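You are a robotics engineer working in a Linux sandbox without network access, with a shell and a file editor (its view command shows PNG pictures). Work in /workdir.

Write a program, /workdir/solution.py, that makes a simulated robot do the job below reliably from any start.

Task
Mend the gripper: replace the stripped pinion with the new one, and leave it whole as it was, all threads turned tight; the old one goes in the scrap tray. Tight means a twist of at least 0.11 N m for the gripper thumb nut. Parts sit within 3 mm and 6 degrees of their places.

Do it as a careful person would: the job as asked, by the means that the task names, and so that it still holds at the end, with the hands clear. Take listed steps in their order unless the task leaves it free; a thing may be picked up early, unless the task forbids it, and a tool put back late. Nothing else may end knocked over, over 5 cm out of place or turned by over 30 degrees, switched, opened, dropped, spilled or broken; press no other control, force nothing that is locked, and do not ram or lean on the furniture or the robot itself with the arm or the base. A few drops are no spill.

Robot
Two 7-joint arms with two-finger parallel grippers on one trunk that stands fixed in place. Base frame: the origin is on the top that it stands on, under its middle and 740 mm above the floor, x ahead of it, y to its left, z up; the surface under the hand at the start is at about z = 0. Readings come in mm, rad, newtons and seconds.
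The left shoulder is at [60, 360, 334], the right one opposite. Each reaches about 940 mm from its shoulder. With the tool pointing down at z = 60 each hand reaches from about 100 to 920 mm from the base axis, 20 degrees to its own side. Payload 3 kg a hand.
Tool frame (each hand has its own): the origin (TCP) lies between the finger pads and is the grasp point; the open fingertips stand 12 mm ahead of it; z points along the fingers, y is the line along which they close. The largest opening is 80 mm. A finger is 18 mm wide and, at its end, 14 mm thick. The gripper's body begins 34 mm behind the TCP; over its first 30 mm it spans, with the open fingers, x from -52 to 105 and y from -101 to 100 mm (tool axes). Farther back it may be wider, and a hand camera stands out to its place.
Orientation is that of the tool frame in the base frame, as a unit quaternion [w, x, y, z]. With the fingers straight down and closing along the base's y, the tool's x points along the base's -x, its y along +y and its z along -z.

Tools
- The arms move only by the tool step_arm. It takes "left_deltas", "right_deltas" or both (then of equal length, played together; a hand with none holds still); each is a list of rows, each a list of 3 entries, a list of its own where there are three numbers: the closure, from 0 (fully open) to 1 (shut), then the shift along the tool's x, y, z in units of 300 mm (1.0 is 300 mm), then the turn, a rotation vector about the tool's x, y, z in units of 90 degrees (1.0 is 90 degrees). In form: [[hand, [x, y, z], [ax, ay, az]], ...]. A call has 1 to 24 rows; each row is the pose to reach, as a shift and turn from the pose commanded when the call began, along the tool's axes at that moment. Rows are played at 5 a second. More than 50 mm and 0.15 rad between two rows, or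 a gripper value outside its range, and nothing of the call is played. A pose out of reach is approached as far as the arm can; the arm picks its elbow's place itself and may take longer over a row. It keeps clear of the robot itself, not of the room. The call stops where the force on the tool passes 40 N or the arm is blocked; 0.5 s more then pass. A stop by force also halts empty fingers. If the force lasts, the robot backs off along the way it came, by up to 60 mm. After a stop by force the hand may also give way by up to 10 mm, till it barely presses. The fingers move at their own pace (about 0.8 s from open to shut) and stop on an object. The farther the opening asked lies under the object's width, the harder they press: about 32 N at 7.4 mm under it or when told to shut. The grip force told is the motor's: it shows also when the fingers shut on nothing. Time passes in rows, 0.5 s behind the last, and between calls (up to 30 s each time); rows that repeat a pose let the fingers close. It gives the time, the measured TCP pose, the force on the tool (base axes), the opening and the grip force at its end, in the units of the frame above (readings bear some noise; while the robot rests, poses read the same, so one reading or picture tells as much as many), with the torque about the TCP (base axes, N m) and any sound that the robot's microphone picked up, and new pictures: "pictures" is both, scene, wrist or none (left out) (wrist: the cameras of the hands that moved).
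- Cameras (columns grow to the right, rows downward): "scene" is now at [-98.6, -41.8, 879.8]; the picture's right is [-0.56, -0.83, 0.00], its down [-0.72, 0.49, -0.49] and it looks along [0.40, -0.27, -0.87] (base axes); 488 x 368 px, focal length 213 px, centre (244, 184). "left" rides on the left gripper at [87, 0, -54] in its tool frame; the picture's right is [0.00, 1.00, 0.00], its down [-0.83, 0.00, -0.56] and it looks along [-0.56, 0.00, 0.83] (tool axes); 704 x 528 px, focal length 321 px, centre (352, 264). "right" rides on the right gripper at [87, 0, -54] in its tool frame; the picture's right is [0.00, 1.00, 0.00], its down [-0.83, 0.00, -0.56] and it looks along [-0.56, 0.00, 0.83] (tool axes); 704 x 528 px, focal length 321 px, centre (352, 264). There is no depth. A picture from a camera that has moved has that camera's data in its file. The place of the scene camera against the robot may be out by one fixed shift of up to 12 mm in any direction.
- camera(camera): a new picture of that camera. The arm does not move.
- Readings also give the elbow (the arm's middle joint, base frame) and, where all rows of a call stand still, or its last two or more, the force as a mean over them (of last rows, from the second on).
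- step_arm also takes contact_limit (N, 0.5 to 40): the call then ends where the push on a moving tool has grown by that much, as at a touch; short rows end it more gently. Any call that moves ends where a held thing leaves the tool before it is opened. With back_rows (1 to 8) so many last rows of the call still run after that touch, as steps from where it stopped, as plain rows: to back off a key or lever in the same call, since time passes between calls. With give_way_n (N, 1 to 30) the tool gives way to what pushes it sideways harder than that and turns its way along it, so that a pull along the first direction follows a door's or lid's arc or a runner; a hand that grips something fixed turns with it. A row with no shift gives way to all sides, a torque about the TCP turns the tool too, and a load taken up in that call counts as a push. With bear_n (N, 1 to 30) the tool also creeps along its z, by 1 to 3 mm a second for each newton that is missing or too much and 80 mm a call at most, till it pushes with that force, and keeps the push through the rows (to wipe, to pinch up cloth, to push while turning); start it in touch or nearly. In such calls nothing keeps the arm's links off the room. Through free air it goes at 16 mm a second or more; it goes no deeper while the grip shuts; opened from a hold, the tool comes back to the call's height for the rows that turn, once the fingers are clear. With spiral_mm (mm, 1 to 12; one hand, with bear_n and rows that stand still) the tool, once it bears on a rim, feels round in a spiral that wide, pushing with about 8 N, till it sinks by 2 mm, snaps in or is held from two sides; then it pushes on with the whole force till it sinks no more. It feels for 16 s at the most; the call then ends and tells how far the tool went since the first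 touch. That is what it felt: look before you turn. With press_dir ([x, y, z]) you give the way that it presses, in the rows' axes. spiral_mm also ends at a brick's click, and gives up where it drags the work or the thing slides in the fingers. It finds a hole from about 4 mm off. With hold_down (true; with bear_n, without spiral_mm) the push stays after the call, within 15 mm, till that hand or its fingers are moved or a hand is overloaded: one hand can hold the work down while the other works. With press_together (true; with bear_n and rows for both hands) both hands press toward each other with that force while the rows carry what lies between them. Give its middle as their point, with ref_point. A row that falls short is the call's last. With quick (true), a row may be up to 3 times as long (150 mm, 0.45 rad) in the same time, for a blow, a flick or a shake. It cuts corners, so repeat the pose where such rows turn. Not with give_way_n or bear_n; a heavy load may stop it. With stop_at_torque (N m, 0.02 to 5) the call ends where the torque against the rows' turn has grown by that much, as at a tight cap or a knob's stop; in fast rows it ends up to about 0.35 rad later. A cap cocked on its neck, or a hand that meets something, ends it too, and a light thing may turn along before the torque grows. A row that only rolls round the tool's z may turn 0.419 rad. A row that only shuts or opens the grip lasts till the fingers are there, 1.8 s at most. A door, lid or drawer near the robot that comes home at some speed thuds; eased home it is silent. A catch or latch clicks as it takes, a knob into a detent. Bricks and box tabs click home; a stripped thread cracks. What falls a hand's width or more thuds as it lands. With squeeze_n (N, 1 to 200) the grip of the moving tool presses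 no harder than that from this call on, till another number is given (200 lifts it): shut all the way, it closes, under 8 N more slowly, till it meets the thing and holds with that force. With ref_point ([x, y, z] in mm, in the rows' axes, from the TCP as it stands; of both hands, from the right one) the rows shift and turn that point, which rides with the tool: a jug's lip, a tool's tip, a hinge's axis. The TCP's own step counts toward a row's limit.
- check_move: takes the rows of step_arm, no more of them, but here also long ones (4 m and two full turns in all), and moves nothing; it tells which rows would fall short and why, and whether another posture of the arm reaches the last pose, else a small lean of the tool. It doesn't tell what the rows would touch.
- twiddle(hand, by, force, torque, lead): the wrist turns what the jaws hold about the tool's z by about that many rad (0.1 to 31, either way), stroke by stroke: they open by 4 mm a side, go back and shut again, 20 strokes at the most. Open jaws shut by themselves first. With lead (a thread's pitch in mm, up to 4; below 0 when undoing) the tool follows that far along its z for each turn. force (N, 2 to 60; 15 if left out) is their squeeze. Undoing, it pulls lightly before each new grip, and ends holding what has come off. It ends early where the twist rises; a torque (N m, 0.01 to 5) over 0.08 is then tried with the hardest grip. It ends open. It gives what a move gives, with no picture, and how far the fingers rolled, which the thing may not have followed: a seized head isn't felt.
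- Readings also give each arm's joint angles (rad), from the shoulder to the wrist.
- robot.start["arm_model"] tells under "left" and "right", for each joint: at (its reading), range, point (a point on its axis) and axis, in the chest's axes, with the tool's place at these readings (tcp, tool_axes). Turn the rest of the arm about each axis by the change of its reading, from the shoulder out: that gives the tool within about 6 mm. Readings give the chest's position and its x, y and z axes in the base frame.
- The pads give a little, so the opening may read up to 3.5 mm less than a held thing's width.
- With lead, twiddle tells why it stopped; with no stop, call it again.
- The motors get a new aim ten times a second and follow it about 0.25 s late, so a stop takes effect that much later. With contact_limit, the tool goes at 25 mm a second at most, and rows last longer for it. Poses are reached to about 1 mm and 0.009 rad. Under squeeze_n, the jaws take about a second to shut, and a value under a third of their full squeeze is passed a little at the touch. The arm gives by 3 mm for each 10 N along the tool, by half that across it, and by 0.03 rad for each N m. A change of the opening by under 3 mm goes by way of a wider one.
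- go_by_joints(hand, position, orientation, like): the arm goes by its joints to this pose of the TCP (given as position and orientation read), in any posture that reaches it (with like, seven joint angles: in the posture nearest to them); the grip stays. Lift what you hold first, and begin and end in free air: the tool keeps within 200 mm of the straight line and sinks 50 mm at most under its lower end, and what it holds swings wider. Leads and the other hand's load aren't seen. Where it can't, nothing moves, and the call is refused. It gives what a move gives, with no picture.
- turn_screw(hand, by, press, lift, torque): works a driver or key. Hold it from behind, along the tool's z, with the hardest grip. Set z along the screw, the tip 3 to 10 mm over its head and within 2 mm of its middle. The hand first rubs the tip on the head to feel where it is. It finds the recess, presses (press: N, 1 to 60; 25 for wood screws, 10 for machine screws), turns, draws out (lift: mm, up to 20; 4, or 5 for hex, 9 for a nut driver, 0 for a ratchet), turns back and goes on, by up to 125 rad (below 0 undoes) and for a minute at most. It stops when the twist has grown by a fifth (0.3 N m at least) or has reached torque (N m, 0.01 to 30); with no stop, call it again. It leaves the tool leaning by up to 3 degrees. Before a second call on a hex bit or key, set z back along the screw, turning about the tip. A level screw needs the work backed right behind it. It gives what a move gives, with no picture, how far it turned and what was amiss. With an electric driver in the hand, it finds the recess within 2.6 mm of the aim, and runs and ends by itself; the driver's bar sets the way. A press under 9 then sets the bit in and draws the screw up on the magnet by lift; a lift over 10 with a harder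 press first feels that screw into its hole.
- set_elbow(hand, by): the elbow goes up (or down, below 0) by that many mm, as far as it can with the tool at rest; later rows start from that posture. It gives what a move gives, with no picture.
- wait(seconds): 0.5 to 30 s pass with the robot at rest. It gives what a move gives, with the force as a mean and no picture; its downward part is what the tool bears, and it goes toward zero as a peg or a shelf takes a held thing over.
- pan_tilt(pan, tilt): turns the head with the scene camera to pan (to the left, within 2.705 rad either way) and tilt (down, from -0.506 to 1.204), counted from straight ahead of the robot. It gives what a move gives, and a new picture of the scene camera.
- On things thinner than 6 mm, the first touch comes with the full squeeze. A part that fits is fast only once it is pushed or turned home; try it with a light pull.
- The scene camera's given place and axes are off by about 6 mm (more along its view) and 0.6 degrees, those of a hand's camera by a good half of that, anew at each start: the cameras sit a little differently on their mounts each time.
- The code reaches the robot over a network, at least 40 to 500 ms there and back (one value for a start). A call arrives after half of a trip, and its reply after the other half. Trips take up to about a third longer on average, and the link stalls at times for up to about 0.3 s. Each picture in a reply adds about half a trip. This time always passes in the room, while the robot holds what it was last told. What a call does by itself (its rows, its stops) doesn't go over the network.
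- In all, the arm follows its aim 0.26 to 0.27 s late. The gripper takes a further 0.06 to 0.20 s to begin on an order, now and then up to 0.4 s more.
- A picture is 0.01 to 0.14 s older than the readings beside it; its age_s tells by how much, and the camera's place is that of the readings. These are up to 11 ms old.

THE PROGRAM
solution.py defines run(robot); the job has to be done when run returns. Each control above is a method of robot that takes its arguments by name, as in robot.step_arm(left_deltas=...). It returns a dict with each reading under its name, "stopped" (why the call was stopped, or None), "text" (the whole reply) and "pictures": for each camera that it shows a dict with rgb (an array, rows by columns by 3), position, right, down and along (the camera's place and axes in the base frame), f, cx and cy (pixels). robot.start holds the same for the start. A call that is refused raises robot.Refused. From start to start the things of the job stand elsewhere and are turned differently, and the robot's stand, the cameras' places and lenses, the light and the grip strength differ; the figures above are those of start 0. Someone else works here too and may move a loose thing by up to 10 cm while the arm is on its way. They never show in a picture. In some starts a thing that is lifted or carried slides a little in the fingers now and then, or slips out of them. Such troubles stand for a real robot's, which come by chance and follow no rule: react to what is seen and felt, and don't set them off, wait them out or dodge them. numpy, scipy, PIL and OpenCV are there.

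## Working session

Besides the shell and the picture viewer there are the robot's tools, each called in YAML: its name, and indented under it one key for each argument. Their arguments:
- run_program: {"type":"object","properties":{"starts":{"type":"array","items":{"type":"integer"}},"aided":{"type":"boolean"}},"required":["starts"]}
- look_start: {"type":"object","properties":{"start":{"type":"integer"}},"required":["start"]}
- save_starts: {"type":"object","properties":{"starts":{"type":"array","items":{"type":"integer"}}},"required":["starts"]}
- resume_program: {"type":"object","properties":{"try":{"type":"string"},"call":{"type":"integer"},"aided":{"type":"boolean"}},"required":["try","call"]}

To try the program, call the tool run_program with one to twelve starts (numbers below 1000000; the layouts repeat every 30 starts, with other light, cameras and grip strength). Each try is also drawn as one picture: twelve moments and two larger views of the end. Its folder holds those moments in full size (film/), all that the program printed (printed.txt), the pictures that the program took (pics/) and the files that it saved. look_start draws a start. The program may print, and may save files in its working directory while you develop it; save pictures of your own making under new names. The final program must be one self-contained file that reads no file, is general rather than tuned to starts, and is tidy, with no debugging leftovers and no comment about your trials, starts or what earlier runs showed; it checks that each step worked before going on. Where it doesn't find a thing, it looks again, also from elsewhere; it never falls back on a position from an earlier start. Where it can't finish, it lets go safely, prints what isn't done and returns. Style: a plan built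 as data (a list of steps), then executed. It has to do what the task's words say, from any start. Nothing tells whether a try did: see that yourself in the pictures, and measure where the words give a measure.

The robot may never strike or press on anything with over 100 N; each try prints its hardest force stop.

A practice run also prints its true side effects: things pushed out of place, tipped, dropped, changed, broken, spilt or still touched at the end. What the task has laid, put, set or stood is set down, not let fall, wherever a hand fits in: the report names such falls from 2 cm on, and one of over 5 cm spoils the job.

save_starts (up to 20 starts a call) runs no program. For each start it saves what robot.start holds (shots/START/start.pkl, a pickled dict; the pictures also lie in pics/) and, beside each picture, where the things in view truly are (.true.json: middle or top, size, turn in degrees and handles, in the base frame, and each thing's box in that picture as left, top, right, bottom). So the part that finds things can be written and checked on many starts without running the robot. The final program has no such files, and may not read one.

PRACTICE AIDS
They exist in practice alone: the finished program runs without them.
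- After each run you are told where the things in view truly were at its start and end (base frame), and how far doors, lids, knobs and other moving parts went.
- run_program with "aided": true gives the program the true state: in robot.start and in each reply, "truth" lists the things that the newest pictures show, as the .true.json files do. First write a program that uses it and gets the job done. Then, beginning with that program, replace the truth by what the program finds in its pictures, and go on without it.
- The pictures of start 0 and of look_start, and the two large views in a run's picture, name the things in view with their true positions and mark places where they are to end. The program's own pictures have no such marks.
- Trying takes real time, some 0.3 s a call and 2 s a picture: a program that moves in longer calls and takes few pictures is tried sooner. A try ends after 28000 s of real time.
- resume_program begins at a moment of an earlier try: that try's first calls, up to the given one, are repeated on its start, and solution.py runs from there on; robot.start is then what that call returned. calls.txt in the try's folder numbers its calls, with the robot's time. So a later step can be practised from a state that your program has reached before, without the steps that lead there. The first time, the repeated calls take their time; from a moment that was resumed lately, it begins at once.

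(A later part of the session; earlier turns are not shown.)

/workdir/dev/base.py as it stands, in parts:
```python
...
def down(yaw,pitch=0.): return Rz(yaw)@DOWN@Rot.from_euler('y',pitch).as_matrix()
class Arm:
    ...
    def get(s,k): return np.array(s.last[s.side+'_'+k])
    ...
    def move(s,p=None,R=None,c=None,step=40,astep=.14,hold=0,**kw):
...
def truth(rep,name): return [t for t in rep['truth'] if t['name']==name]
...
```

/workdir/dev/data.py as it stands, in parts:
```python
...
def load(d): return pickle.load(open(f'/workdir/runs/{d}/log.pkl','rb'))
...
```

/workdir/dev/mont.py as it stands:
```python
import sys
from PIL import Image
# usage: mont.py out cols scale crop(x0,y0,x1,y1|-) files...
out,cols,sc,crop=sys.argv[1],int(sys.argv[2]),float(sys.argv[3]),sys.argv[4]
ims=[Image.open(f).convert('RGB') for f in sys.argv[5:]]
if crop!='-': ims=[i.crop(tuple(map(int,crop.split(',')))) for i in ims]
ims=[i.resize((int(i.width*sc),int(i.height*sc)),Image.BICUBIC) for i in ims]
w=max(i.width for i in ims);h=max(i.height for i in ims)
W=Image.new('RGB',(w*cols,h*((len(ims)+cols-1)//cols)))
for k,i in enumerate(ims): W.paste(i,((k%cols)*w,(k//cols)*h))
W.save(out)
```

View /tmp/a.png

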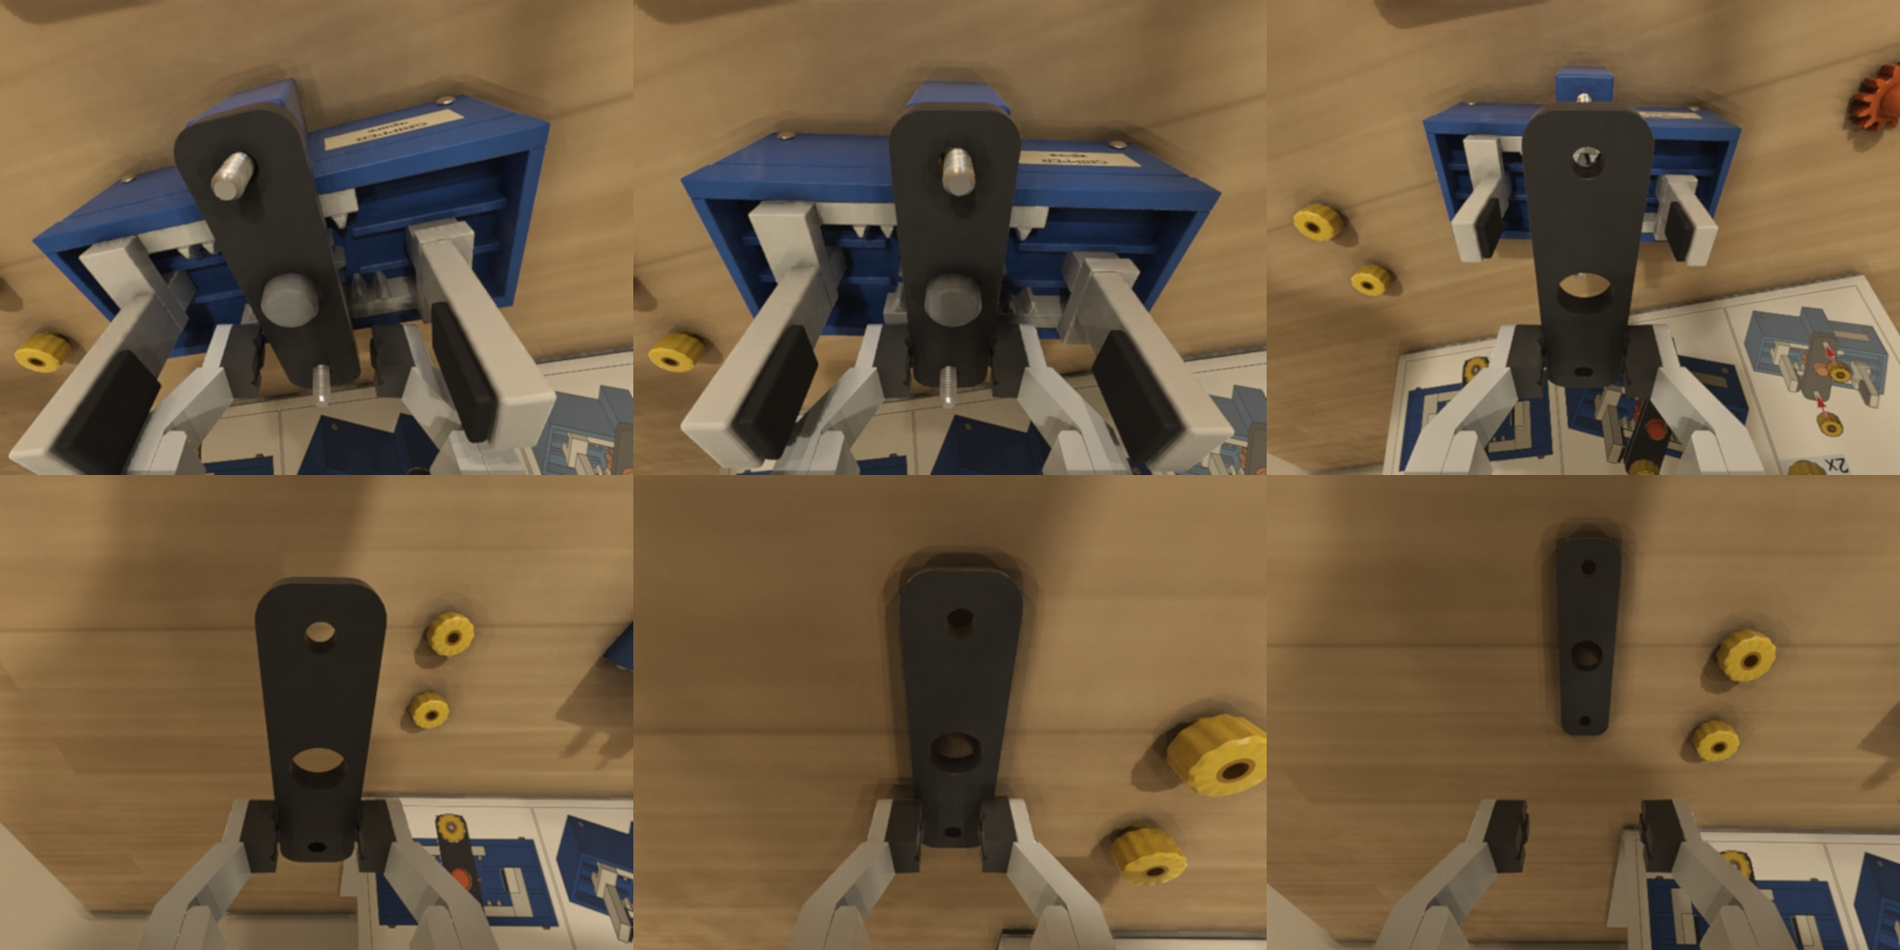

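View /tmp/b.png

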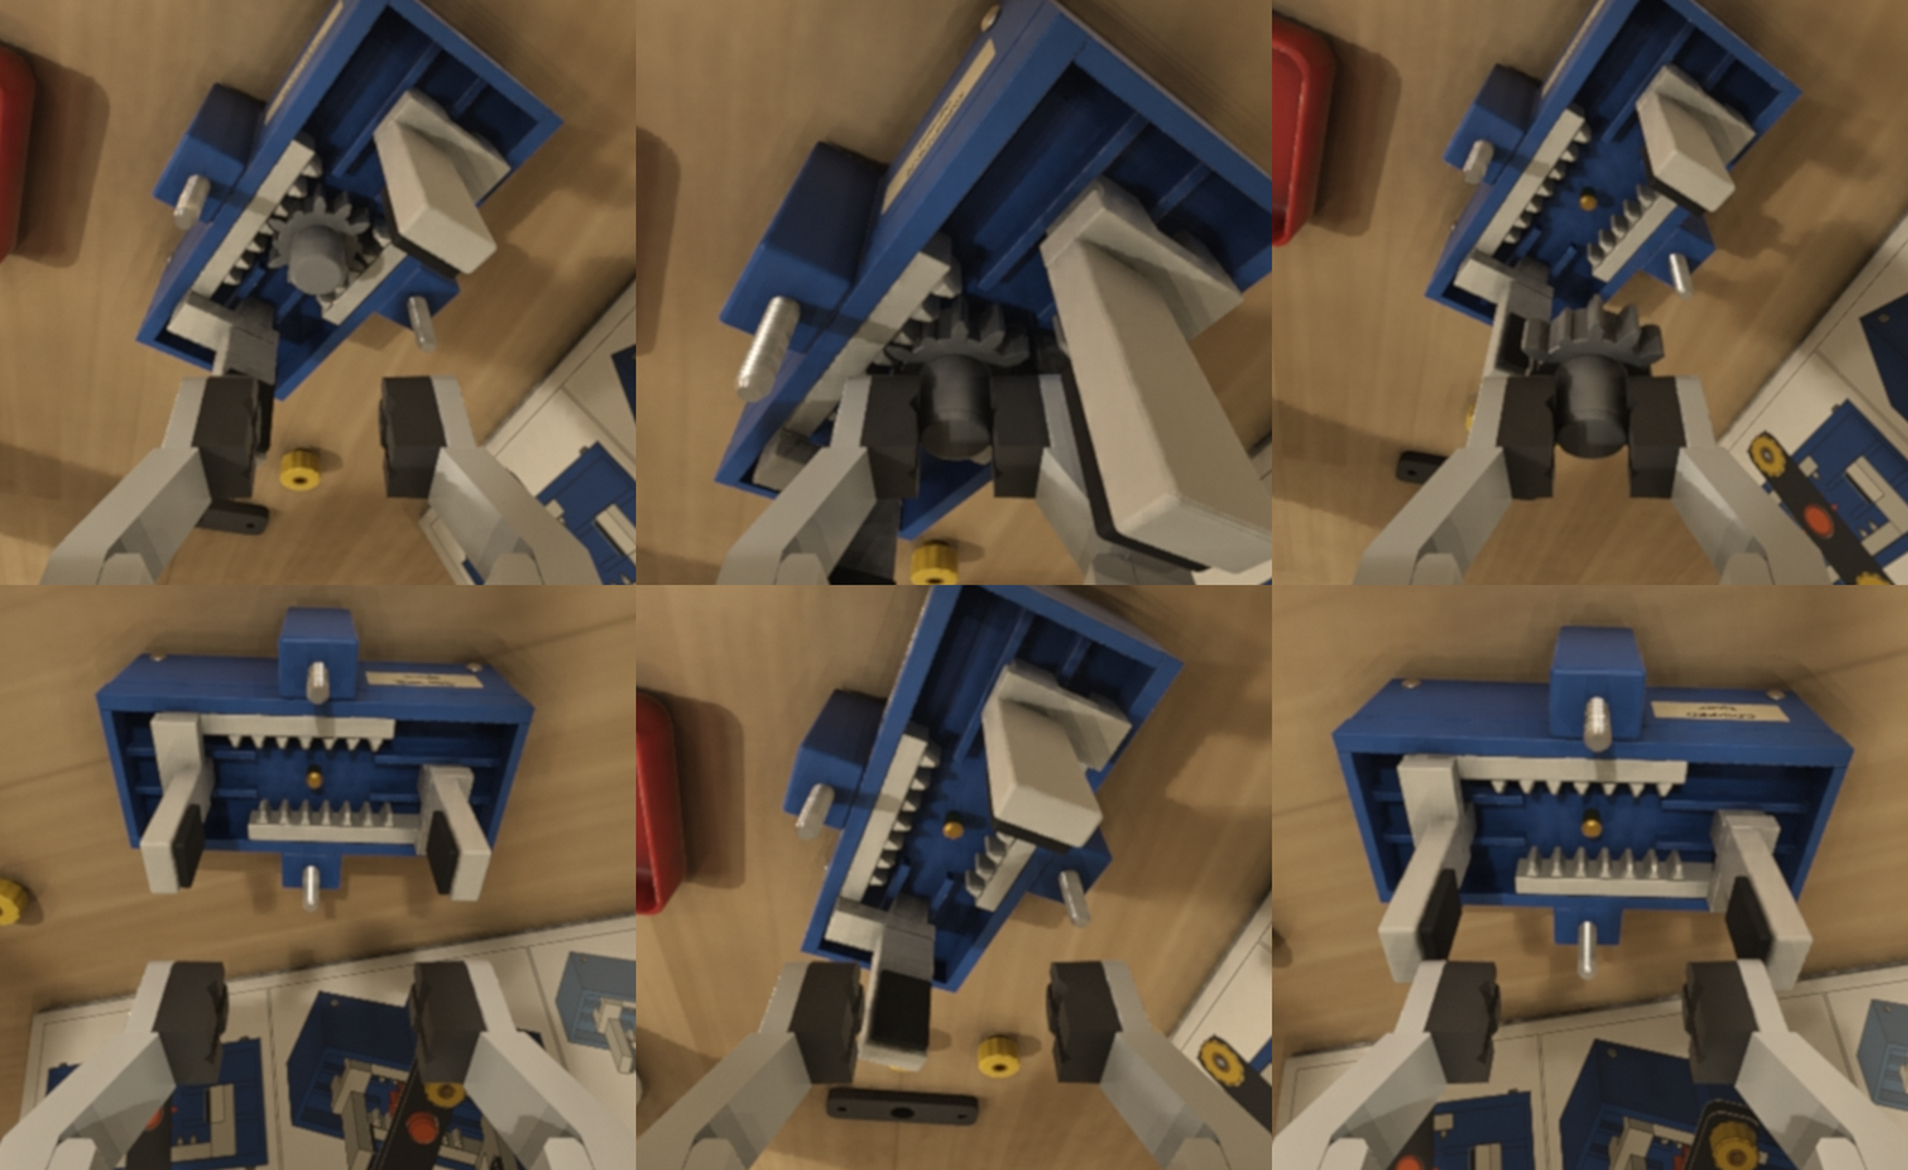

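```bash
cd /workdir; python3 - <<'E'
import json,numpy as np
tr={2:(146,-136),5:(295,-174),7:(250,-110),10:(340,-170)}
for s in range(30):
    t={}
    for c in ('scene','left','right'):
        for x in json.load(open(f'shots/{s}/pics/000_{c}.true.json'))['things']: t[x['name']]=x.get('centre',x.get('top'))
    o=''
    for side,y in (('L',360),('R',-360)):
        r=lambda n: int(np.hypot(t[n][0]-60,t[n][1]-y)) if n in t else -1
        o+=f" {side}: h{r('gripper housing')} t{r('grip scrap tray')} p{r('pinion')}"
    print(s,o,end=' |\n' if s%2 else ' | ')
E
cat dev/base.py > solution.py; cat >> solution.py <<'E'
import re
def run(robot):
    out=open('out.txt','w')
    def P(*a): print(*a,file=out,flush=True)
    T=robot.start
    R=Arm(robot,'right'); L=Arm(robot,'left')
    for A in (R,L): A.move([A.p[0],A.p[1],400])
    h=truth(T,'gripper housing')[0]; c=np.array(h['centre'][:2]); yaw=np.radians(h['yaw'])
    A,B=(L,R) if c[1]<0 else (R,L); s=1 if B is L else -1
    B.move([400,s*400,420]); A.move([400,-s*200,400])
    bb=np.array([60,s*360]); ab=np.array([60,-s*360])
    P('housing',c,np.linalg.norm(c-bb),np.degrees(np.arctan2(*(c-bb)[::-1])))
    for az in (0,30,60,90,120,140):
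        a=np.radians(az)*s
        r=B.move([60+470*np.cos(a),s*360+470*np.sin(a),430],down(a)); 
        o=[]
        for k in (-1,1):
            n=c+k*40*np.array([-np.sin(yaw),np.cos(yaw)]); y0=np.arctan2(*(n-ab)[::-1]); lim=[]
            for sg in (-1,1):
                rows=[]
                for p,yy in [([*n,300],y0),([*n,160],y0),([*n,68],y0)]+[([*n,68],y0+sg*.25*i) for i in range(1,9)]:
                    rows.append([0,list(A.R.T@(np.array(p)-A.p)/300),list(Rot.from_matrix(A.R.T@down(yy)).as_rotvec()/(np.pi/2))])
                t=robot.check_move(**{A.side+'_deltas':rows})['text']
                m=re.search(r'fall short: row (\d+)',t); lim.append('ok' if not m else str(sg*.25*(int(m.group(1))-4) if int(m.group(1))>3 else 'X'+m.group(1))+('a' if 'other arm' in t else 'b' if 'body' in t else 'j'))
            o.append(lim)
        P(az,o,r[B.side+'_joint angles'][:4],'short' if 'out of reach' in r['text'] else '')
        if az==90: robot.pan_tilt(pan=s*1.5,tilt=.6)
E
```

```text
0  L: h702 t915 p472 R: h267 t321 p408 | 1  L: h478 t623 p540 R: h390 t240 p201 |
2  L: h538 t503 p404 R: h347 t239 p491 | 3  L: h405 t671 p255 R: h480 t355 p793 |
4  L: h607 t796 p424 R: h198 t230 p396 | 5  L: h392 t583 p525 R: h453 t299 p537 |
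6  L: h388 t575 p410 R: h423 t344 p553 | 7  L: h406 t507 p290 R: h504 t318 p451 |
8  L: h550 t-1 p365 R: h364 t-1 p479 | 9  L: h363 t608 p468 R: h488 t317 p644 |
10  L: h405 t569 p288 R: h495 t306 p485 | 11  L: h583 t808 p-1 R: h329 t266 p-1 |
12  L: h490 t784 p515 R: h383 t208 p210 | 13  L: h242 t397 p371 R: h490 t551 p703 |
14  L: h625 t810 p411 R: h397 t327 p603 | 15  L: h697 t923 p575 R: h258 t367 p446 |
16  L: h436 t614 p355 R: h489 t276 p718 | 17  L: h571 t788 p-1 R: h226 t236 p-1 |
18  L: h547 t880 p384 R: h351 t338 p484 | 19  L: h365 t549 p417 R: h429 t280 p553 |
20  L: h526 t792 p420 R: h338 t264 p430 | 21  L: h383 t552 p261 R: h485 t360 p763 |
22  L: h556 t758 p383 R: h400 t286 p528 | 23  L: h522 t674 p298 R: h359 t241 p504 |
24  L: h421 t686 p498 R: h427 t365 p511 | 25  L: h491 t701 p375 R: h248 t291 p507 |
26  L: h541 t870 p620 R: h219 t327 p327 | 27  L: h593 t820 p348 R: h365 t288 p568 |
28  L: h542 t806 p340 R: h352 t263 p567 | 29  L: h484 t532 p234 R: h276 t353 p523 |
```

run_program:
  starts: [4,13,25,0]
  aided: true

```text
start 4: the program ran to its end; ended at 38 s after 35 calls; force stops 0; side effects: none; picture: runs/010_start4/film.png
truly, at the start (base frame, mm): gripper housing middle [209.0, -229.0, 33.0], turned -95.0 degrees; gripper jaw middle [200.0, -242.0, 65.0], turned -95.0 degrees; gripper jaw middle [218.0, -216.0, 65.0], turned 85.0 degrees; pinion middle [258.0, -16.0, 12.0], turned 122.0 degrees; bearing bridge middle [209.0, -229.0, 51.0], turned -95.0 degrees; grip scrap tray top [286.0, -404.0, 4.0], turned -62.0 degrees; gripper leaflet middle [527.0, -102.0, 133.0], turned -88.0 degrees; scrap tray middle [286.0, -404.0, 12.0], turned -62.0 degrees; pinion board middle [321.0, 88.0, 7.0], turned -82.0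 degrees
truly, at the end (base frame, mm): gripper housing middle [209.0, -229.0, 33.0], turned -95.0 degrees; gripper jaw middle [200.0, -242.0, 65.0], turned -95.0 degrees

start 13: the program ran to its end; ended at 22 s after 35 calls; force stops 0; side effects: none; picture: runs/010_start13/film.png
truly, at the start (base frame, mm): gripper housing middle [123.0, 126.0, 33.0], turned -146.0 degrees; gripper jaw middle [107.0, 125.0, 65.0], turned -146.0 degrees; gripper jaw middle [139.0, 127.0, 65.0], turned 34.0 degrees; pinion middle [414.0, 248.0, 12.0], turned 130.0 degrees; bearing bridge middle [123.0, 126.0, 51.0], turned -146.0 degrees; grip scrap tray top [362.0, 102.0, 4.0], turned -78.0 degrees; gripper leaflet middle [591.0, 205.0, 133.0], turned -95.0 degrees; scrap tray middle [362.0, 102.0, 12.0], turned -78.0 degrees; pinion board middle [362.0, 426.0, 7.0], turned -59.0 degrees
truly, at the end (base frame, mm): pinion middle [414.0, 248.0, 12.0], turned 130.0 degrees; grip scrap tray top [362.0, 102.0, 4.0], turned -78.0 degrees

start 25: the program ran to its end; ended at 26 s after 35 calls; force stops 0; side effects: none; picture: runs/010_start25/film.png
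truly, at the start (base frame, mm): gripper housing middle [141.0, -125.0, 33.0], turned -98.0 degrees; gripper jaw middle [131.0, -137.0, 65.0], turned -98.0 degrees; gripper jaw middle [150.0, -112.0, 65.0], turned 82.0 degrees; pinion middle [311.0, 81.0, 12.0], turned -117.0 degrees; bearing bridge middle [141.0, -125.0, 51.0], turned -98.0 degrees; gripper thumb nut middle [101.0, -119.0, 63.0], turned -98.0 degrees; gripper thumb nut middle [180.0, -130.0, 63.0], turned -98.0 degrees; grip scrap tray top [341.0, -283.0, 4.0], turned -82.0 degrees; gripper leaflet middle [598.0, -182.0, 133.0], turned -90.0 degrees; scrap tray middle [341.0, -283.0, 12.0], turned -82.0 degrees; pinion board middle [356.0, 235.0, 7.0], turned -123.0 degrees
truly, at the end (base frame, mm): pinion board middle [356.0, 235.0, 7.0], turned -123.0 degrees

start 0: the program ran to its end; ended at 25 s after 35 calls; force stops 0; side effects: none; picture: runs/010_start0/film.png
truly, at the start (base frame, mm): gripper housing middle [319.0, -293.0, 33.0], turned -58.0 degrees; gripper jaw middle [319.0, -309.0, 65.0], turned -58.0 degrees; gripper jaw middle [319.0, -277.0, 65.0], turned 122.0 degrees; pinion middle [313.0, -39.0, 12.0], turned 91.0 degrees; bearing bridge middle [319.0, -293.0, 51.0], turned -58.0 degrees; gripper thumb nut middle [285.0, -314.0, 63.0], turned -58.0 degrees; gripper thumb nut middle [353.0, -272.0, 63.0], turned -58.0 degrees; stripped pinion middle [319.0, -293.0, 48.0], turned -58.0 degrees; grip scrap tray top [344.0, -510.0, 4.0], turned -80.0 degrees; gripper leaflet middle [579.0, -127.0, 133.0], turned -93.0 degrees; scrap tray middle [344.0, -510.0, 12.0], turned -80.0 degrees; pinion board middle [384.0, 56.0, 7.0], turned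 -117.0 degrees
truly, at the end (base frame, mm): gripper housing middle [319.0, -293.0, 33.0], turned -58.0 degrees; gripper jaw middle [319.0, -309.0, 65.0], turned -58.0 degrees; bearing bridge middle [319.0, -293.0, 51.0], turned -58.0 degrees; gripper thumb nut middle [285.0, -314.0, 63.0], turned -58.0 degrees
```

```bash
cd /workdir; for s in 4 13 25 0; do cat runs/010_start$s/out.txt; done; python3 dev/mont.py /tmp/a.png 4 .9 - $(for s in 4 13 25 0; do ls runs/010_start$s/pics/*scene.png | tail -1; done)
```

```text
housing [ 209. -229.] 198.39858870465787 41.32176127800661
0 [['X1a', 'X1a'], ['-1.75a', 'ok']] [-0.211, -0.293, 0.187, 2.135] 
30 [['X1a', 'X1a'], ['X1a', 'X1a']] [-0.445, -0.283, -0.072, 2.122] 
60 [['X1a', 'X1a'], ['X1a', 'X1a']] [-0.684, -0.3, -0.325, 2.114] 
90 [['X1a', 'X1a'], ['X1a', 'X1a']] [-0.965, -0.337, -0.529, 2.122] 
120 [['X1a', 'X1a'], ['X1a', 'X1a']] [-1.218, -0.412, -0.747, 2.117] 
140 [['X1a', 'X1a'], ['X1a', 'X1a']] [-1.408, -0.489, -0.855, 2.121] 
housing [123. 126.] 242.33241632105268 -74.9315118405078
0 [['X2a', 'X2a'], ['ok', '1.75b']] [-0.209, -0.295, 0.19, 2.124] 
30 [['-1.0b', '1.5b'], ['ok', '1.75b']] [-0.445, -0.304, -0.072, 2.145] 
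60 [['-1.0b', '1.5b'], ['ok', '1.75b']] [-0.719, -0.3, -0.286, 2.133] 
90 [['-1.0b', '1.5b'], ['ok', '1.75b']] [-0.96, -0.34, -0.536, 2.133] 
120 [['-1.0b', '1.5b'], ['ok', '1.75b']] [-1.21, -0.407, -0.756, 2.119] 
140 [['-1.0b', '1.5b'], ['ok', '1.75b']] [-1.405, -0.482, -0.869, 2.108] 
housing [ 141. -125.] 248.5678981686895 70.98190816298012
0 [['-1.5b', '1.75b'], ['-1.75b', 'ok']] [-0.316, -0.3, 0.283, 2.133] 
30 [['-1.5b', '1.75b'], ['-1.75b', 'ok']] [-0.579, -0.29, 0.051, 2.131] 
60 [['-1.5b', '1.75b'], ['-1.75b', 'ok']] [-0.81, -0.295, -0.211, 2.124] 
90 [['-1.5b', '1.75b'], ['-1.75b', 'ok']] [-1.079, -0.319, -0.435, 2.122] 
120 [['-1.5b', '1.75b'], ['-1.75b', 'ok']] [-1.349, -0.365, -0.648, 2.126] 
140 [['-1.5b', '1.75b'], ['-1.75b', 'ok']] [-1.52, -0.421, -0.787, 2.11] 
housing [ 319. -293.] 267.5256997000475 14.503741720033489
0 [['-1.75a', 'ok'], ['ok', 'ok']] [-0.372, -0.305, 0.328, 2.129] 
30 [['-1.75a', '1.75a'], ['ok', 'ok']] [-0.639, -0.291, 0.105, 2.129] 
60 [['X1a', 'X1a'], ['ok', 'ok']] [-0.867, -0.291, -0.161, 2.131] 
90 [['X1a', 'X1a'], ['ok', 'ok']] [-1.138, -0.312, -0.382, 2.126] 
120 [['X1a', 'X1a'], ['ok', 'ok']] [-1.372, -0.367, -0.627, 2.126] 
140 [['X1a', 'X1a'], ['ok', 'ok']] [-1.56, -0.412, -0.754, 2.115] 
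```

View /tmp/a.png

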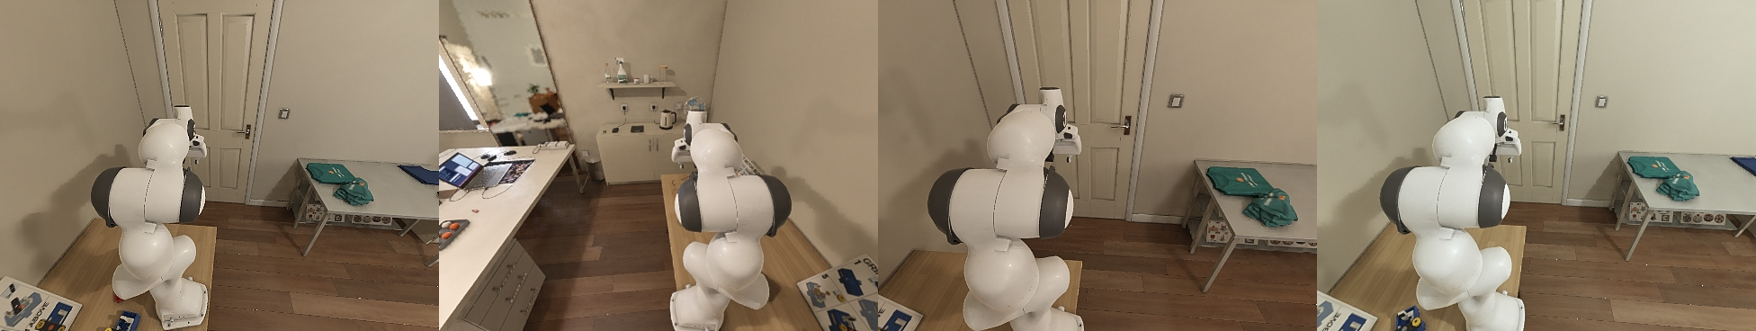

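```bash
cd /workdir; ls; ls dev runs; cat dev/base.py; cat dev/vis0.py
```

```text
dev
layouts.py
pics
runs
shots
solution.py
start0
dev:
base.py
cal0.py
cal007.pkl
data.py
dims.py
exp1.py
exp2.py
mont.py
vis0.py

runs:
002_start1
004_start22
005_start22
006_start22
007_start0
007_start13
007_start14
007_start16
007_start25
007_start3
007_start31
007_start34
007_start5
007_start62
008_start14
008_start16
008_start2
008_start5
009_start2
009_start32
010_start0
010_start13
010_start25
010_start4
import numpy as np, pickle
from scipy.spatial.transform import Rotation as Rot
def q2R(q): return Rot.from_quat([q[1],q[2],q[3],q[0]]).as_matrix()
DOWN=np.diag([-1.,1,-1])
def Rz(a): return Rot.from_euler('z',a).as_matrix()
def down(yaw,pitch=0.): return Rz(yaw)@DOWN@Rot.from_euler('y',pitch).as_matrix()
class Arm:
    def __init__(s,robot,side):
        s.r=robot; s.side=side; s.last=robot.start
        s.p=np.array(robot.start[side+'_position'],float); s.R=q2R(robot.start[side+'_orientation'])
        s.c=0.
    def get(s,k): return np.array(s.last[s.side+'_'+k])
    def sync(s): s.p=s.get('position').astype(float); s.R=q2R(s.get('orientation'))
    def move(s,p=None,R=None,c=None,step=40,astep=.14,hold=0,**kw):
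        p=s.p if p is None else np.array(p,float); R=s.R if R is None else R; c=s.c if c is None else c
        while True:
            d=s.R.T@(p-s.p); w=Rot.from_matrix(s.R.T@R).as_rotvec()
            n=max(1,int(np.ceil(max(np.linalg.norm(d)/step,np.linalg.norm(w)/astep))))
            m=min(n,24-hold)
            rows=[[float(c),list(d*(i+1)/n/300),list(w*(i+1)/n/(np.pi/2))] for i in range(m)]
            k=dict(kw)
            if m<n: k.pop('pictures',None)
            else: rows+=[rows[-1]]*hold
            s.last=s.r.step_arm(**{s.side+'_deltas':rows},**k)
            s.c=c
            if s.last['stopped']:
                print('stopped',s.last['stopped']); s.sync(); return s.last
            s.p=s.p+s.R@d*m/n; s.R=s.R@Rot.from_rotvec(w*m/n).as_matrix()
            if m==n: return s.last
def truth(rep,name): return [t for t in rep['truth'] if t['name']==name]
def brief(r,side):
    keep=[l for l in r['text'].split('\n') if not l.startswith(('chest','head','left_' if side=='right' else 'right_')) and 'elbow' not in l]
    print(' | '.join(keep))
def look(A,target,yaw,dist,pitch):
    R=down(yaw,pitch)
    cam=np.array(target)-R@np.array([-.5618,0,.8273])*dist
    return A.move(cam-R@np.array([87,0,-54.]),R,pictures='wrist')
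def tr(r,*names):
    for t in r['truth']:
        if any(n in t['name'] for n in names): print('   T',t['name'],t.get('centre'),t['yaw'],t.get('tilt'),t.get('foot_top_z'))
import numpy as np, cv2
from scipy.spatial.transform import Rotation as Rot
from scipy.optimize import least_squares
from scipy.ndimage import map_coordinates, gaussian_filter1d
class View:
    def __init__(s,pic,fix=np.zeros(6)):
        s.rgb=pic['rgb'].astype(np.float32); s.f=pic['f']; s.c=np.array([pic['cx'],pic['cy']])-.5
        s.R0=np.stack([pic['right'],pic['down'],pic['along']],1); s.p0=np.array(pic['position'],float)
        u,_,vt=np.linalg.svd(s.R0); s.R0=u@vt
        s.set(fix)
    def set(s,fix):
        s.p=s.p0+s.R0@fix[:3]; s.R=s.R0@Rot.from_rotvec(fix[3:]).as_matrix(); return s
    def project(s,X):
        d=(np.asarray(X,float)-s.p)@s.R
        return s.c+s.f*d[...,:2]/d[...,2:]
    def plane(s,uv,z):
        uv=np.asarray(uv,float); d=np.concatenate([(uv-s.c)/s.f,np.ones(uv.shape[:-1]+(1,))],-1)@s.R.T
        return s.p+d*((z-s.p[2])/d[...,2:])
    def rect(s,c,yaw,z,half,res=.2,img=None):
        hx,hy=half
        a,b=np.meshgrid(np.arange(-hx,hx+1e-6,res),-np.arange(-hy,hy+1e-6,res))
        X=np.stack([c[0]+a*np.cos(yaw)-b*np.sin(yaw),c[1]+a*np.sin(yaw)+b*np.cos(yaw),0*a+z],-1)
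        uv=s.project(X).astype(np.float32)
        return cv2.remap(s.rgb if img is None else img,uv[...,0],uv[...,1],cv2.INTER_CUBIC)
def samp(img,uv): return map_coordinates(img,[uv[...,1],uv[...,0]],order=1,mode='nearest')
def nut_top(v,guess,z=71):
    im=v.rgb; y=cv2.GaussianBlur(im[...,1]-im[...,2]+.0,(0,0),.6); g=cv2.GaussianBlur(im[...,1],(0,0),.6)
    a=np.linspace(0,2*np.pi,36,endpoint=False); e=np.stack([np.cos(a),np.sin(a),0*a],1)
    o=np.arange(-8,8.1,.5); C=np.stack(np.meshgrid(o,o,[0.]),-1).reshape(-1,1,3)+[guess[0],guess[1],z]
    sc=samp(y,v.project(C+8.5*e)).mean(1)-samp(y,v.project(C+1.8*e)).mean(1)
    c=C[np.argmax(sc),0]
    for it in range(3):
        r=np.arange(4,8,.1); prof=samp(g,v.project(c+r[None,:,None]*e[:,None]))
        d=gaussian_filter1d(prof,3,axis=1,order=1); k=d[:,5:-5].argmax(1)+5
        rr=r[k]
        f=least_squares(lambda q:q[0]+e[:,:2]@q[1:]-rr,[5.7,0,0],loss='soft_l1',f_scale=.15)
        c=c+[f.x[1],f.x[2],0]
    return c,f.x[0],np.std(f.fun)
```

```bash
cd /workdir; cat dev/exp2.py; cat dev/data.py; cat dev/mont.py; nproc; free -g
```

```text
def rim_points():
    P=[];D=[]
    for s in (1,-1):
        for x,ym in ((70,28),(66,23)):
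            for y in np.linspace(-ym,ym,12): P.append([s*x,y,46.9]); D.append([0,1,0])
        for y,xm in ((30.7,67),(25.4,63)):
            for x in np.r_[np.linspace(-xm,-18,10),np.linspace(18,xm,10)]: P.append([x,s*y,46.9]); D.append([1,0,0])
    return np.array(P,float),np.array(D,float)
def place(q,P): return P@Rot.from_euler('z',q[2]).as_matrix().T+[q[0],q[1],0]
def fit_housing(v,q):
    P,D=rim_points(); q=np.array(q,float)
    for reach in (5,3,2):
        uv=v.project(place(q,P)); d=v.project(place(q,P+D))-uv; n=np.stack([-d[:,1],d[:,0]],1); n/=np.linalg.norm(n,axis=1)[:,None]
        k=np.arange(-reach-1,reach+1.01,.25); U=uv[:,None]+k[None,:,None]*n[:,None]
        pr=np.stack([samp(v.rgb[...,c],U) for c in range(3)],-1)
        g=np.linalg.norm(gaussian_filter1d(pr,3,axis=1,order=1),axis=2)[:,4:-4]; j=g.argmax(1)
        ok=(j>0)&(j<g.shape[1]-1)&(g.max(1)>1)&(uv>3).all(1)&(uv<[700,524]).all(1)&((pr[...,2]>pr[...,0]*1.3).any(1))
        m=((uv+k[4:-4][j][:,None]*n)*n).sum(1)
        f=least_squares(lambda q:((v.project(place(q,P))*n).sum(1)-m)[ok],q,loss='cauchy',f_scale=.4,x_scale=[1,1,.02]); q=f.x
    return q,int((abs(f.fun)<.7).sum())
def settle(A,p,R,log=None):
    for i in range(6):
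        e=np.array(p)-A.get('position'); w=Rot.from_matrix(R@q2R(A.get('orientation')).T)
        if log is not None: log.append(np.round(np.r_[e,w.as_rotvec()*1000],1).tolist())
        if np.linalg.norm(e)<.25 and w.magnitude()<.004: break
        A.move(A.p+e,w.as_matrix()@A.R)
def run(robot):
    out=open('out.txt','w')
    def P(*a): print(*a,file=out,flush=True)
    np.set_printoptions(precision=2,suppress=True,linewidth=200)
    T=robot.start
    R=Arm(robot,'right'); L=Arm(robot,'left')
    var=0
    for A in (R,L): A.move([A.p[0],A.p[1],380])
    h=truth(T,'gripper housing')[0]; c=np.array(h['centre']); yaw=np.radians(h['yaw'])
    A,B=(L,R) if var<2 else (R,L)
    B.move([300,500 if B is L else -500,380],down(0))
    az=np.arctan2(c[1]-(360 if A is L else -360),c[0]-60)
    A.move([c[0],c[1],380],down(az/2))
    V=[]
    for dy,z,dx in ((0,210,-60),(-1.2,200,0),(-1.2,130,0),(0,130,0),(1.2,130,0),(1.2,200,0)):
        V.append(View(A.move([c[0]+dx,c[1],z],down(az/2+dy),hold=2,pictures='wrist')['pictures'][A.side]))
    def nuts(q,z=71,d=40): return np.array([[q[0]-k*d*np.sin(q[2]),q[1]+k*d*np.cos(q[2]),z] for k in(-1,1)])
    q=np.array([*c[:2],yaw,0,0,0,0,0,0])
    for it in range(2):
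        obs=[v.project([nut_top(v.set(q[3:]),n)[0] for n in nuts(q)]) for v in V]
        def res(q): return np.concatenate([(v.set(q[3:]).project(nuts(q))-o).ravel() for v,o in zip(V,obs)]+[q[3:6]/3*.1,q[6:]/.006*.1])
        f=least_squares(res,q,loss='soft_l1',f_scale=.3,x_scale=[1,1,.01,1,1,1,.01,.01,.01]); q=f.x
    fix=q[3:]; H=q[:3]; P('var',var,'cal',q,np.std(f.fun))
    for v in V: P(fit_housing(v.set(fix),H)[0]-H)

    log=[]
    def shot(tag):
        r=robot.camera(camera=A.side); log.append((tag,r,A.last['text'])); pickle.dump((fix,log),open('log.pkl','wb')); return r
    def tt(r,*n): return [(t['name'][-6:],t['centre'],t['yaw'],t['tilt']) for t in r['truth'] if any(k in t['name'] for k in n)]
    def st(tag,r): P(tag,r[A.side+'_position'],r.get(A.side+'_mean force',r[A.side+'_wrist_force']),r[A.side+'_ft_torque'][2],r[A.side+'_grip_width'],r[A.side+'_grip_force'],r['stopped'],r['time_s'])
    for d in ([0,0,0],[.1,0,0],[.1,0,0],[.3,0,0],[.3,0,0],[-.3,0,0],[-.3,0,0],[0,.3,0],[0,.3,0],[0,-.6,0],[0,0,-.3],[0,0,-2],[0,0,-2],[0,0,-5],[0,0,-5],[0,0,-10],[1,0,0],[1,0,0],[-1,0,0],[0,0,0]):
        A.move(A.p+d); P(d,A.get('position')-A.p)
    def fine(p,tol=.3):
        for i in range(5):
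            e=np.array(p)-A.get('position')
            if np.linalg.norm(e)<tol: break
            A.move(A.p+.6*e)
        P('fine',i,e)
    hy=H[2]+np.pi/2; y0=az/2; half=1.25; cs=1-20/80; co=1-31/80; press=3.3
    def refit(tag):
        nonlocal H
        A.move([A.p[0],A.p[1],140]); A.move([H[0],H[1],140],down(hy),hold=1); r=shot(tag); H,cnt=fit_housing(View(r['pictures'][A.side],fix),H); P(tag,(H-q[:3])*[1,1,57.3],cnt,tt(r,'nut','bridge','pinion','jaw'))
    for k in (0,1):
        n=nuts(H)[k]
        A.move([n[0],n[1],140],down(y0-half),c=co); A.move([n[0],n[1],71]); fine([n[0],n[1],71])
        for j in range(20 if k==0 else 18):
            m=6; up=2*half/6.283*(j<15)
            rows=[[cs,[0,0,0],[0,0,0]],[cs,[0,0,press/300],[0,0,0]]]+[[cs,[0,0,(press-up*(i+1)/m)/300],[0,0,-2*half*(i+1)/m/1.5708]] for i in range(m)]
            rows+=[[cs,[0,0,-up/300],rows[-1][2]]]
            rows+=[[co]+rows[-1][1:]]+[[co,[0,0,-up/300],[0,0,-2*half*(m-i-1)/m/1.5708]] for i in range(m)]
            r=robot.step_arm(**{A.side+'_deltas':rows}); A.last=r; A.p=A.p+[0,0,up]
            if j>10 and k==0: P(j,(j+1)*2.5/6.283,[(t['centre'],t['yaw'],t['foot_top_z']) for t in shot('turn')['truth'] if 'nut' in t['name']],r['time_s'])
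        A.move([n[0],n[1],77],down(hy)); fine([n[0],n[1],77]); shot('nut before grip')
        st('grip',A.move(c=1-17/80,hold=2)); shot('nut gripped')
        for dz in (2,2,4,8): st('lift',A.move(A.p+[0,0,dz],hold=2,contact_limit=4))
        A.move([A.p[0],A.p[1],125]); P(tt(shot('nut lifted'),'nut'))
        sp=[300+55*k,-300]
        A.move([*sp,125],down(0)); A.move([*sp,25]); st('down',A.move([*sp,10],contact_limit=3)); shot('nut down'); A.sync()
        st('open',A.move(c=co,hold=1)); shot('nut released'); A.move([*sp,70]); P(tt(shot('nut on table'),'nut')); refit('housing')
    u=np.array([np.cos(hy),np.sin(hy),0]); g=np.array([H[0],H[1],0])+27*u
    A.move(g+[0,0,120],c=1-38/80); A.move(g+[0,0,75]); st('at bridge',A.move(g+[0,0,62],contact_limit=3)); fine(g+[0,0,62]); shot('bridge before grip')
    st('grip',A.move(c=1-20/80,hold=2)); shot('bridge gripped')
    for dz in (3,5,8,8): st('lift',A.move(A.p+[0,0,dz],hold=2,contact_limit=5))
    A.move([A.p[0],A.p[1],125]); P(tt(shot('bridge lifted'),'bridge','pinion'))
    sp=[330,-380]
    A.move([*sp,125],down(0)); shot('bridge carried'); A.move([*sp,25]); st('down',A.move([*sp,10],contact_limit=3)); shot('bridge down'); A.sync()
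    st('open',A.move(c=1-40/80,hold=1)); shot('bridge released'); A.move([*sp,90]); P(tt(shot('bridge on table'),'bridge')); refit('housing')
    g=np.array([H[0],H[1],0])
    A.move(g+[0,0,120],down(hy-1.0),c=1-26/80,hold=1); shot('open housing'); A.move(g+[0,0,75]); st('at old',A.move(g+[0,0,62],contact_limit=3)); fine(g+[0,0,62]); shot('old before grip')
    st('grip',A.move(c=1-9/80,hold=2)); shot('old gripped')
    for dz in (3,5,8,8): st('lift',A.move(A.p+[0,0,dz],hold=2,contact_limit=5))
    A.move([A.p[0],A.p[1],135]); P(tt(shot('old lifted'),'pinion','jaw'))
    A.move([146,-136,135],down(-.8)); A.move([146,-136,45]); st('down',A.move([146,-136,20],contact_limit=3)); A.sync(); A.move(c=.5,hold=1); A.move([146,-136,135],hold=1); shot('tray')
    refit('housing')
    for dy in (-1.2,0): A.move([H[0],H[1],110],down(hy+dy),hold=1); shot('bare')
import pickle,numpy as np,glob
def load(d): return pickle.load(open(f'/workdir/runs/{d}/log.pkl','rb'))
def pic(r): return list(r['pictures'].values())[0]
def proj(p,X):
    d=np.asarray(X,float)-p['position']; z=d@p['along']
    return np.stack([p['cx']+p['f']*(d@p['right'])/z,p['cy']+p['f']*(d@p['down'])/z],-1)
def T(r,n): return [t for t in r['truth'] if t['name']==n]
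S=(0,31,62,3,34,5,13,14,16,25)
import sys
from PIL import Image
# usage: mont.py out cols scale crop(x0,y0,x1,y1|-) files...
out,cols,sc,crop=sys.argv[1],int(sys.argv[2]),float(sys.argv[3]),sys.argv[4]
ims=[Image.open(f).convert('RGB') for f in sys.argv[5:]]
if crop!='-': ims=[i.crop(tuple(map(int,crop.split(',')))) for i in ims]
ims=[i.resize((int(i.width*sc),int(i.height*sc)),Image.BICUBIC) for i in ims]
w=max(i.width for i in ims);h=max(i.height for i in ims)
W=Image.new('RGB',(w*cols,h*((len(ims)+cols-1)//cols)))
for k,i in enumerate(ims): W.paste(i,((k%cols)*w,(k//cols)*h))
W.save(out)
2
               total        used        free      shared  buff/cache   available
Mem:               3           0           3           0           0           3
Swap:              0           0           0
```

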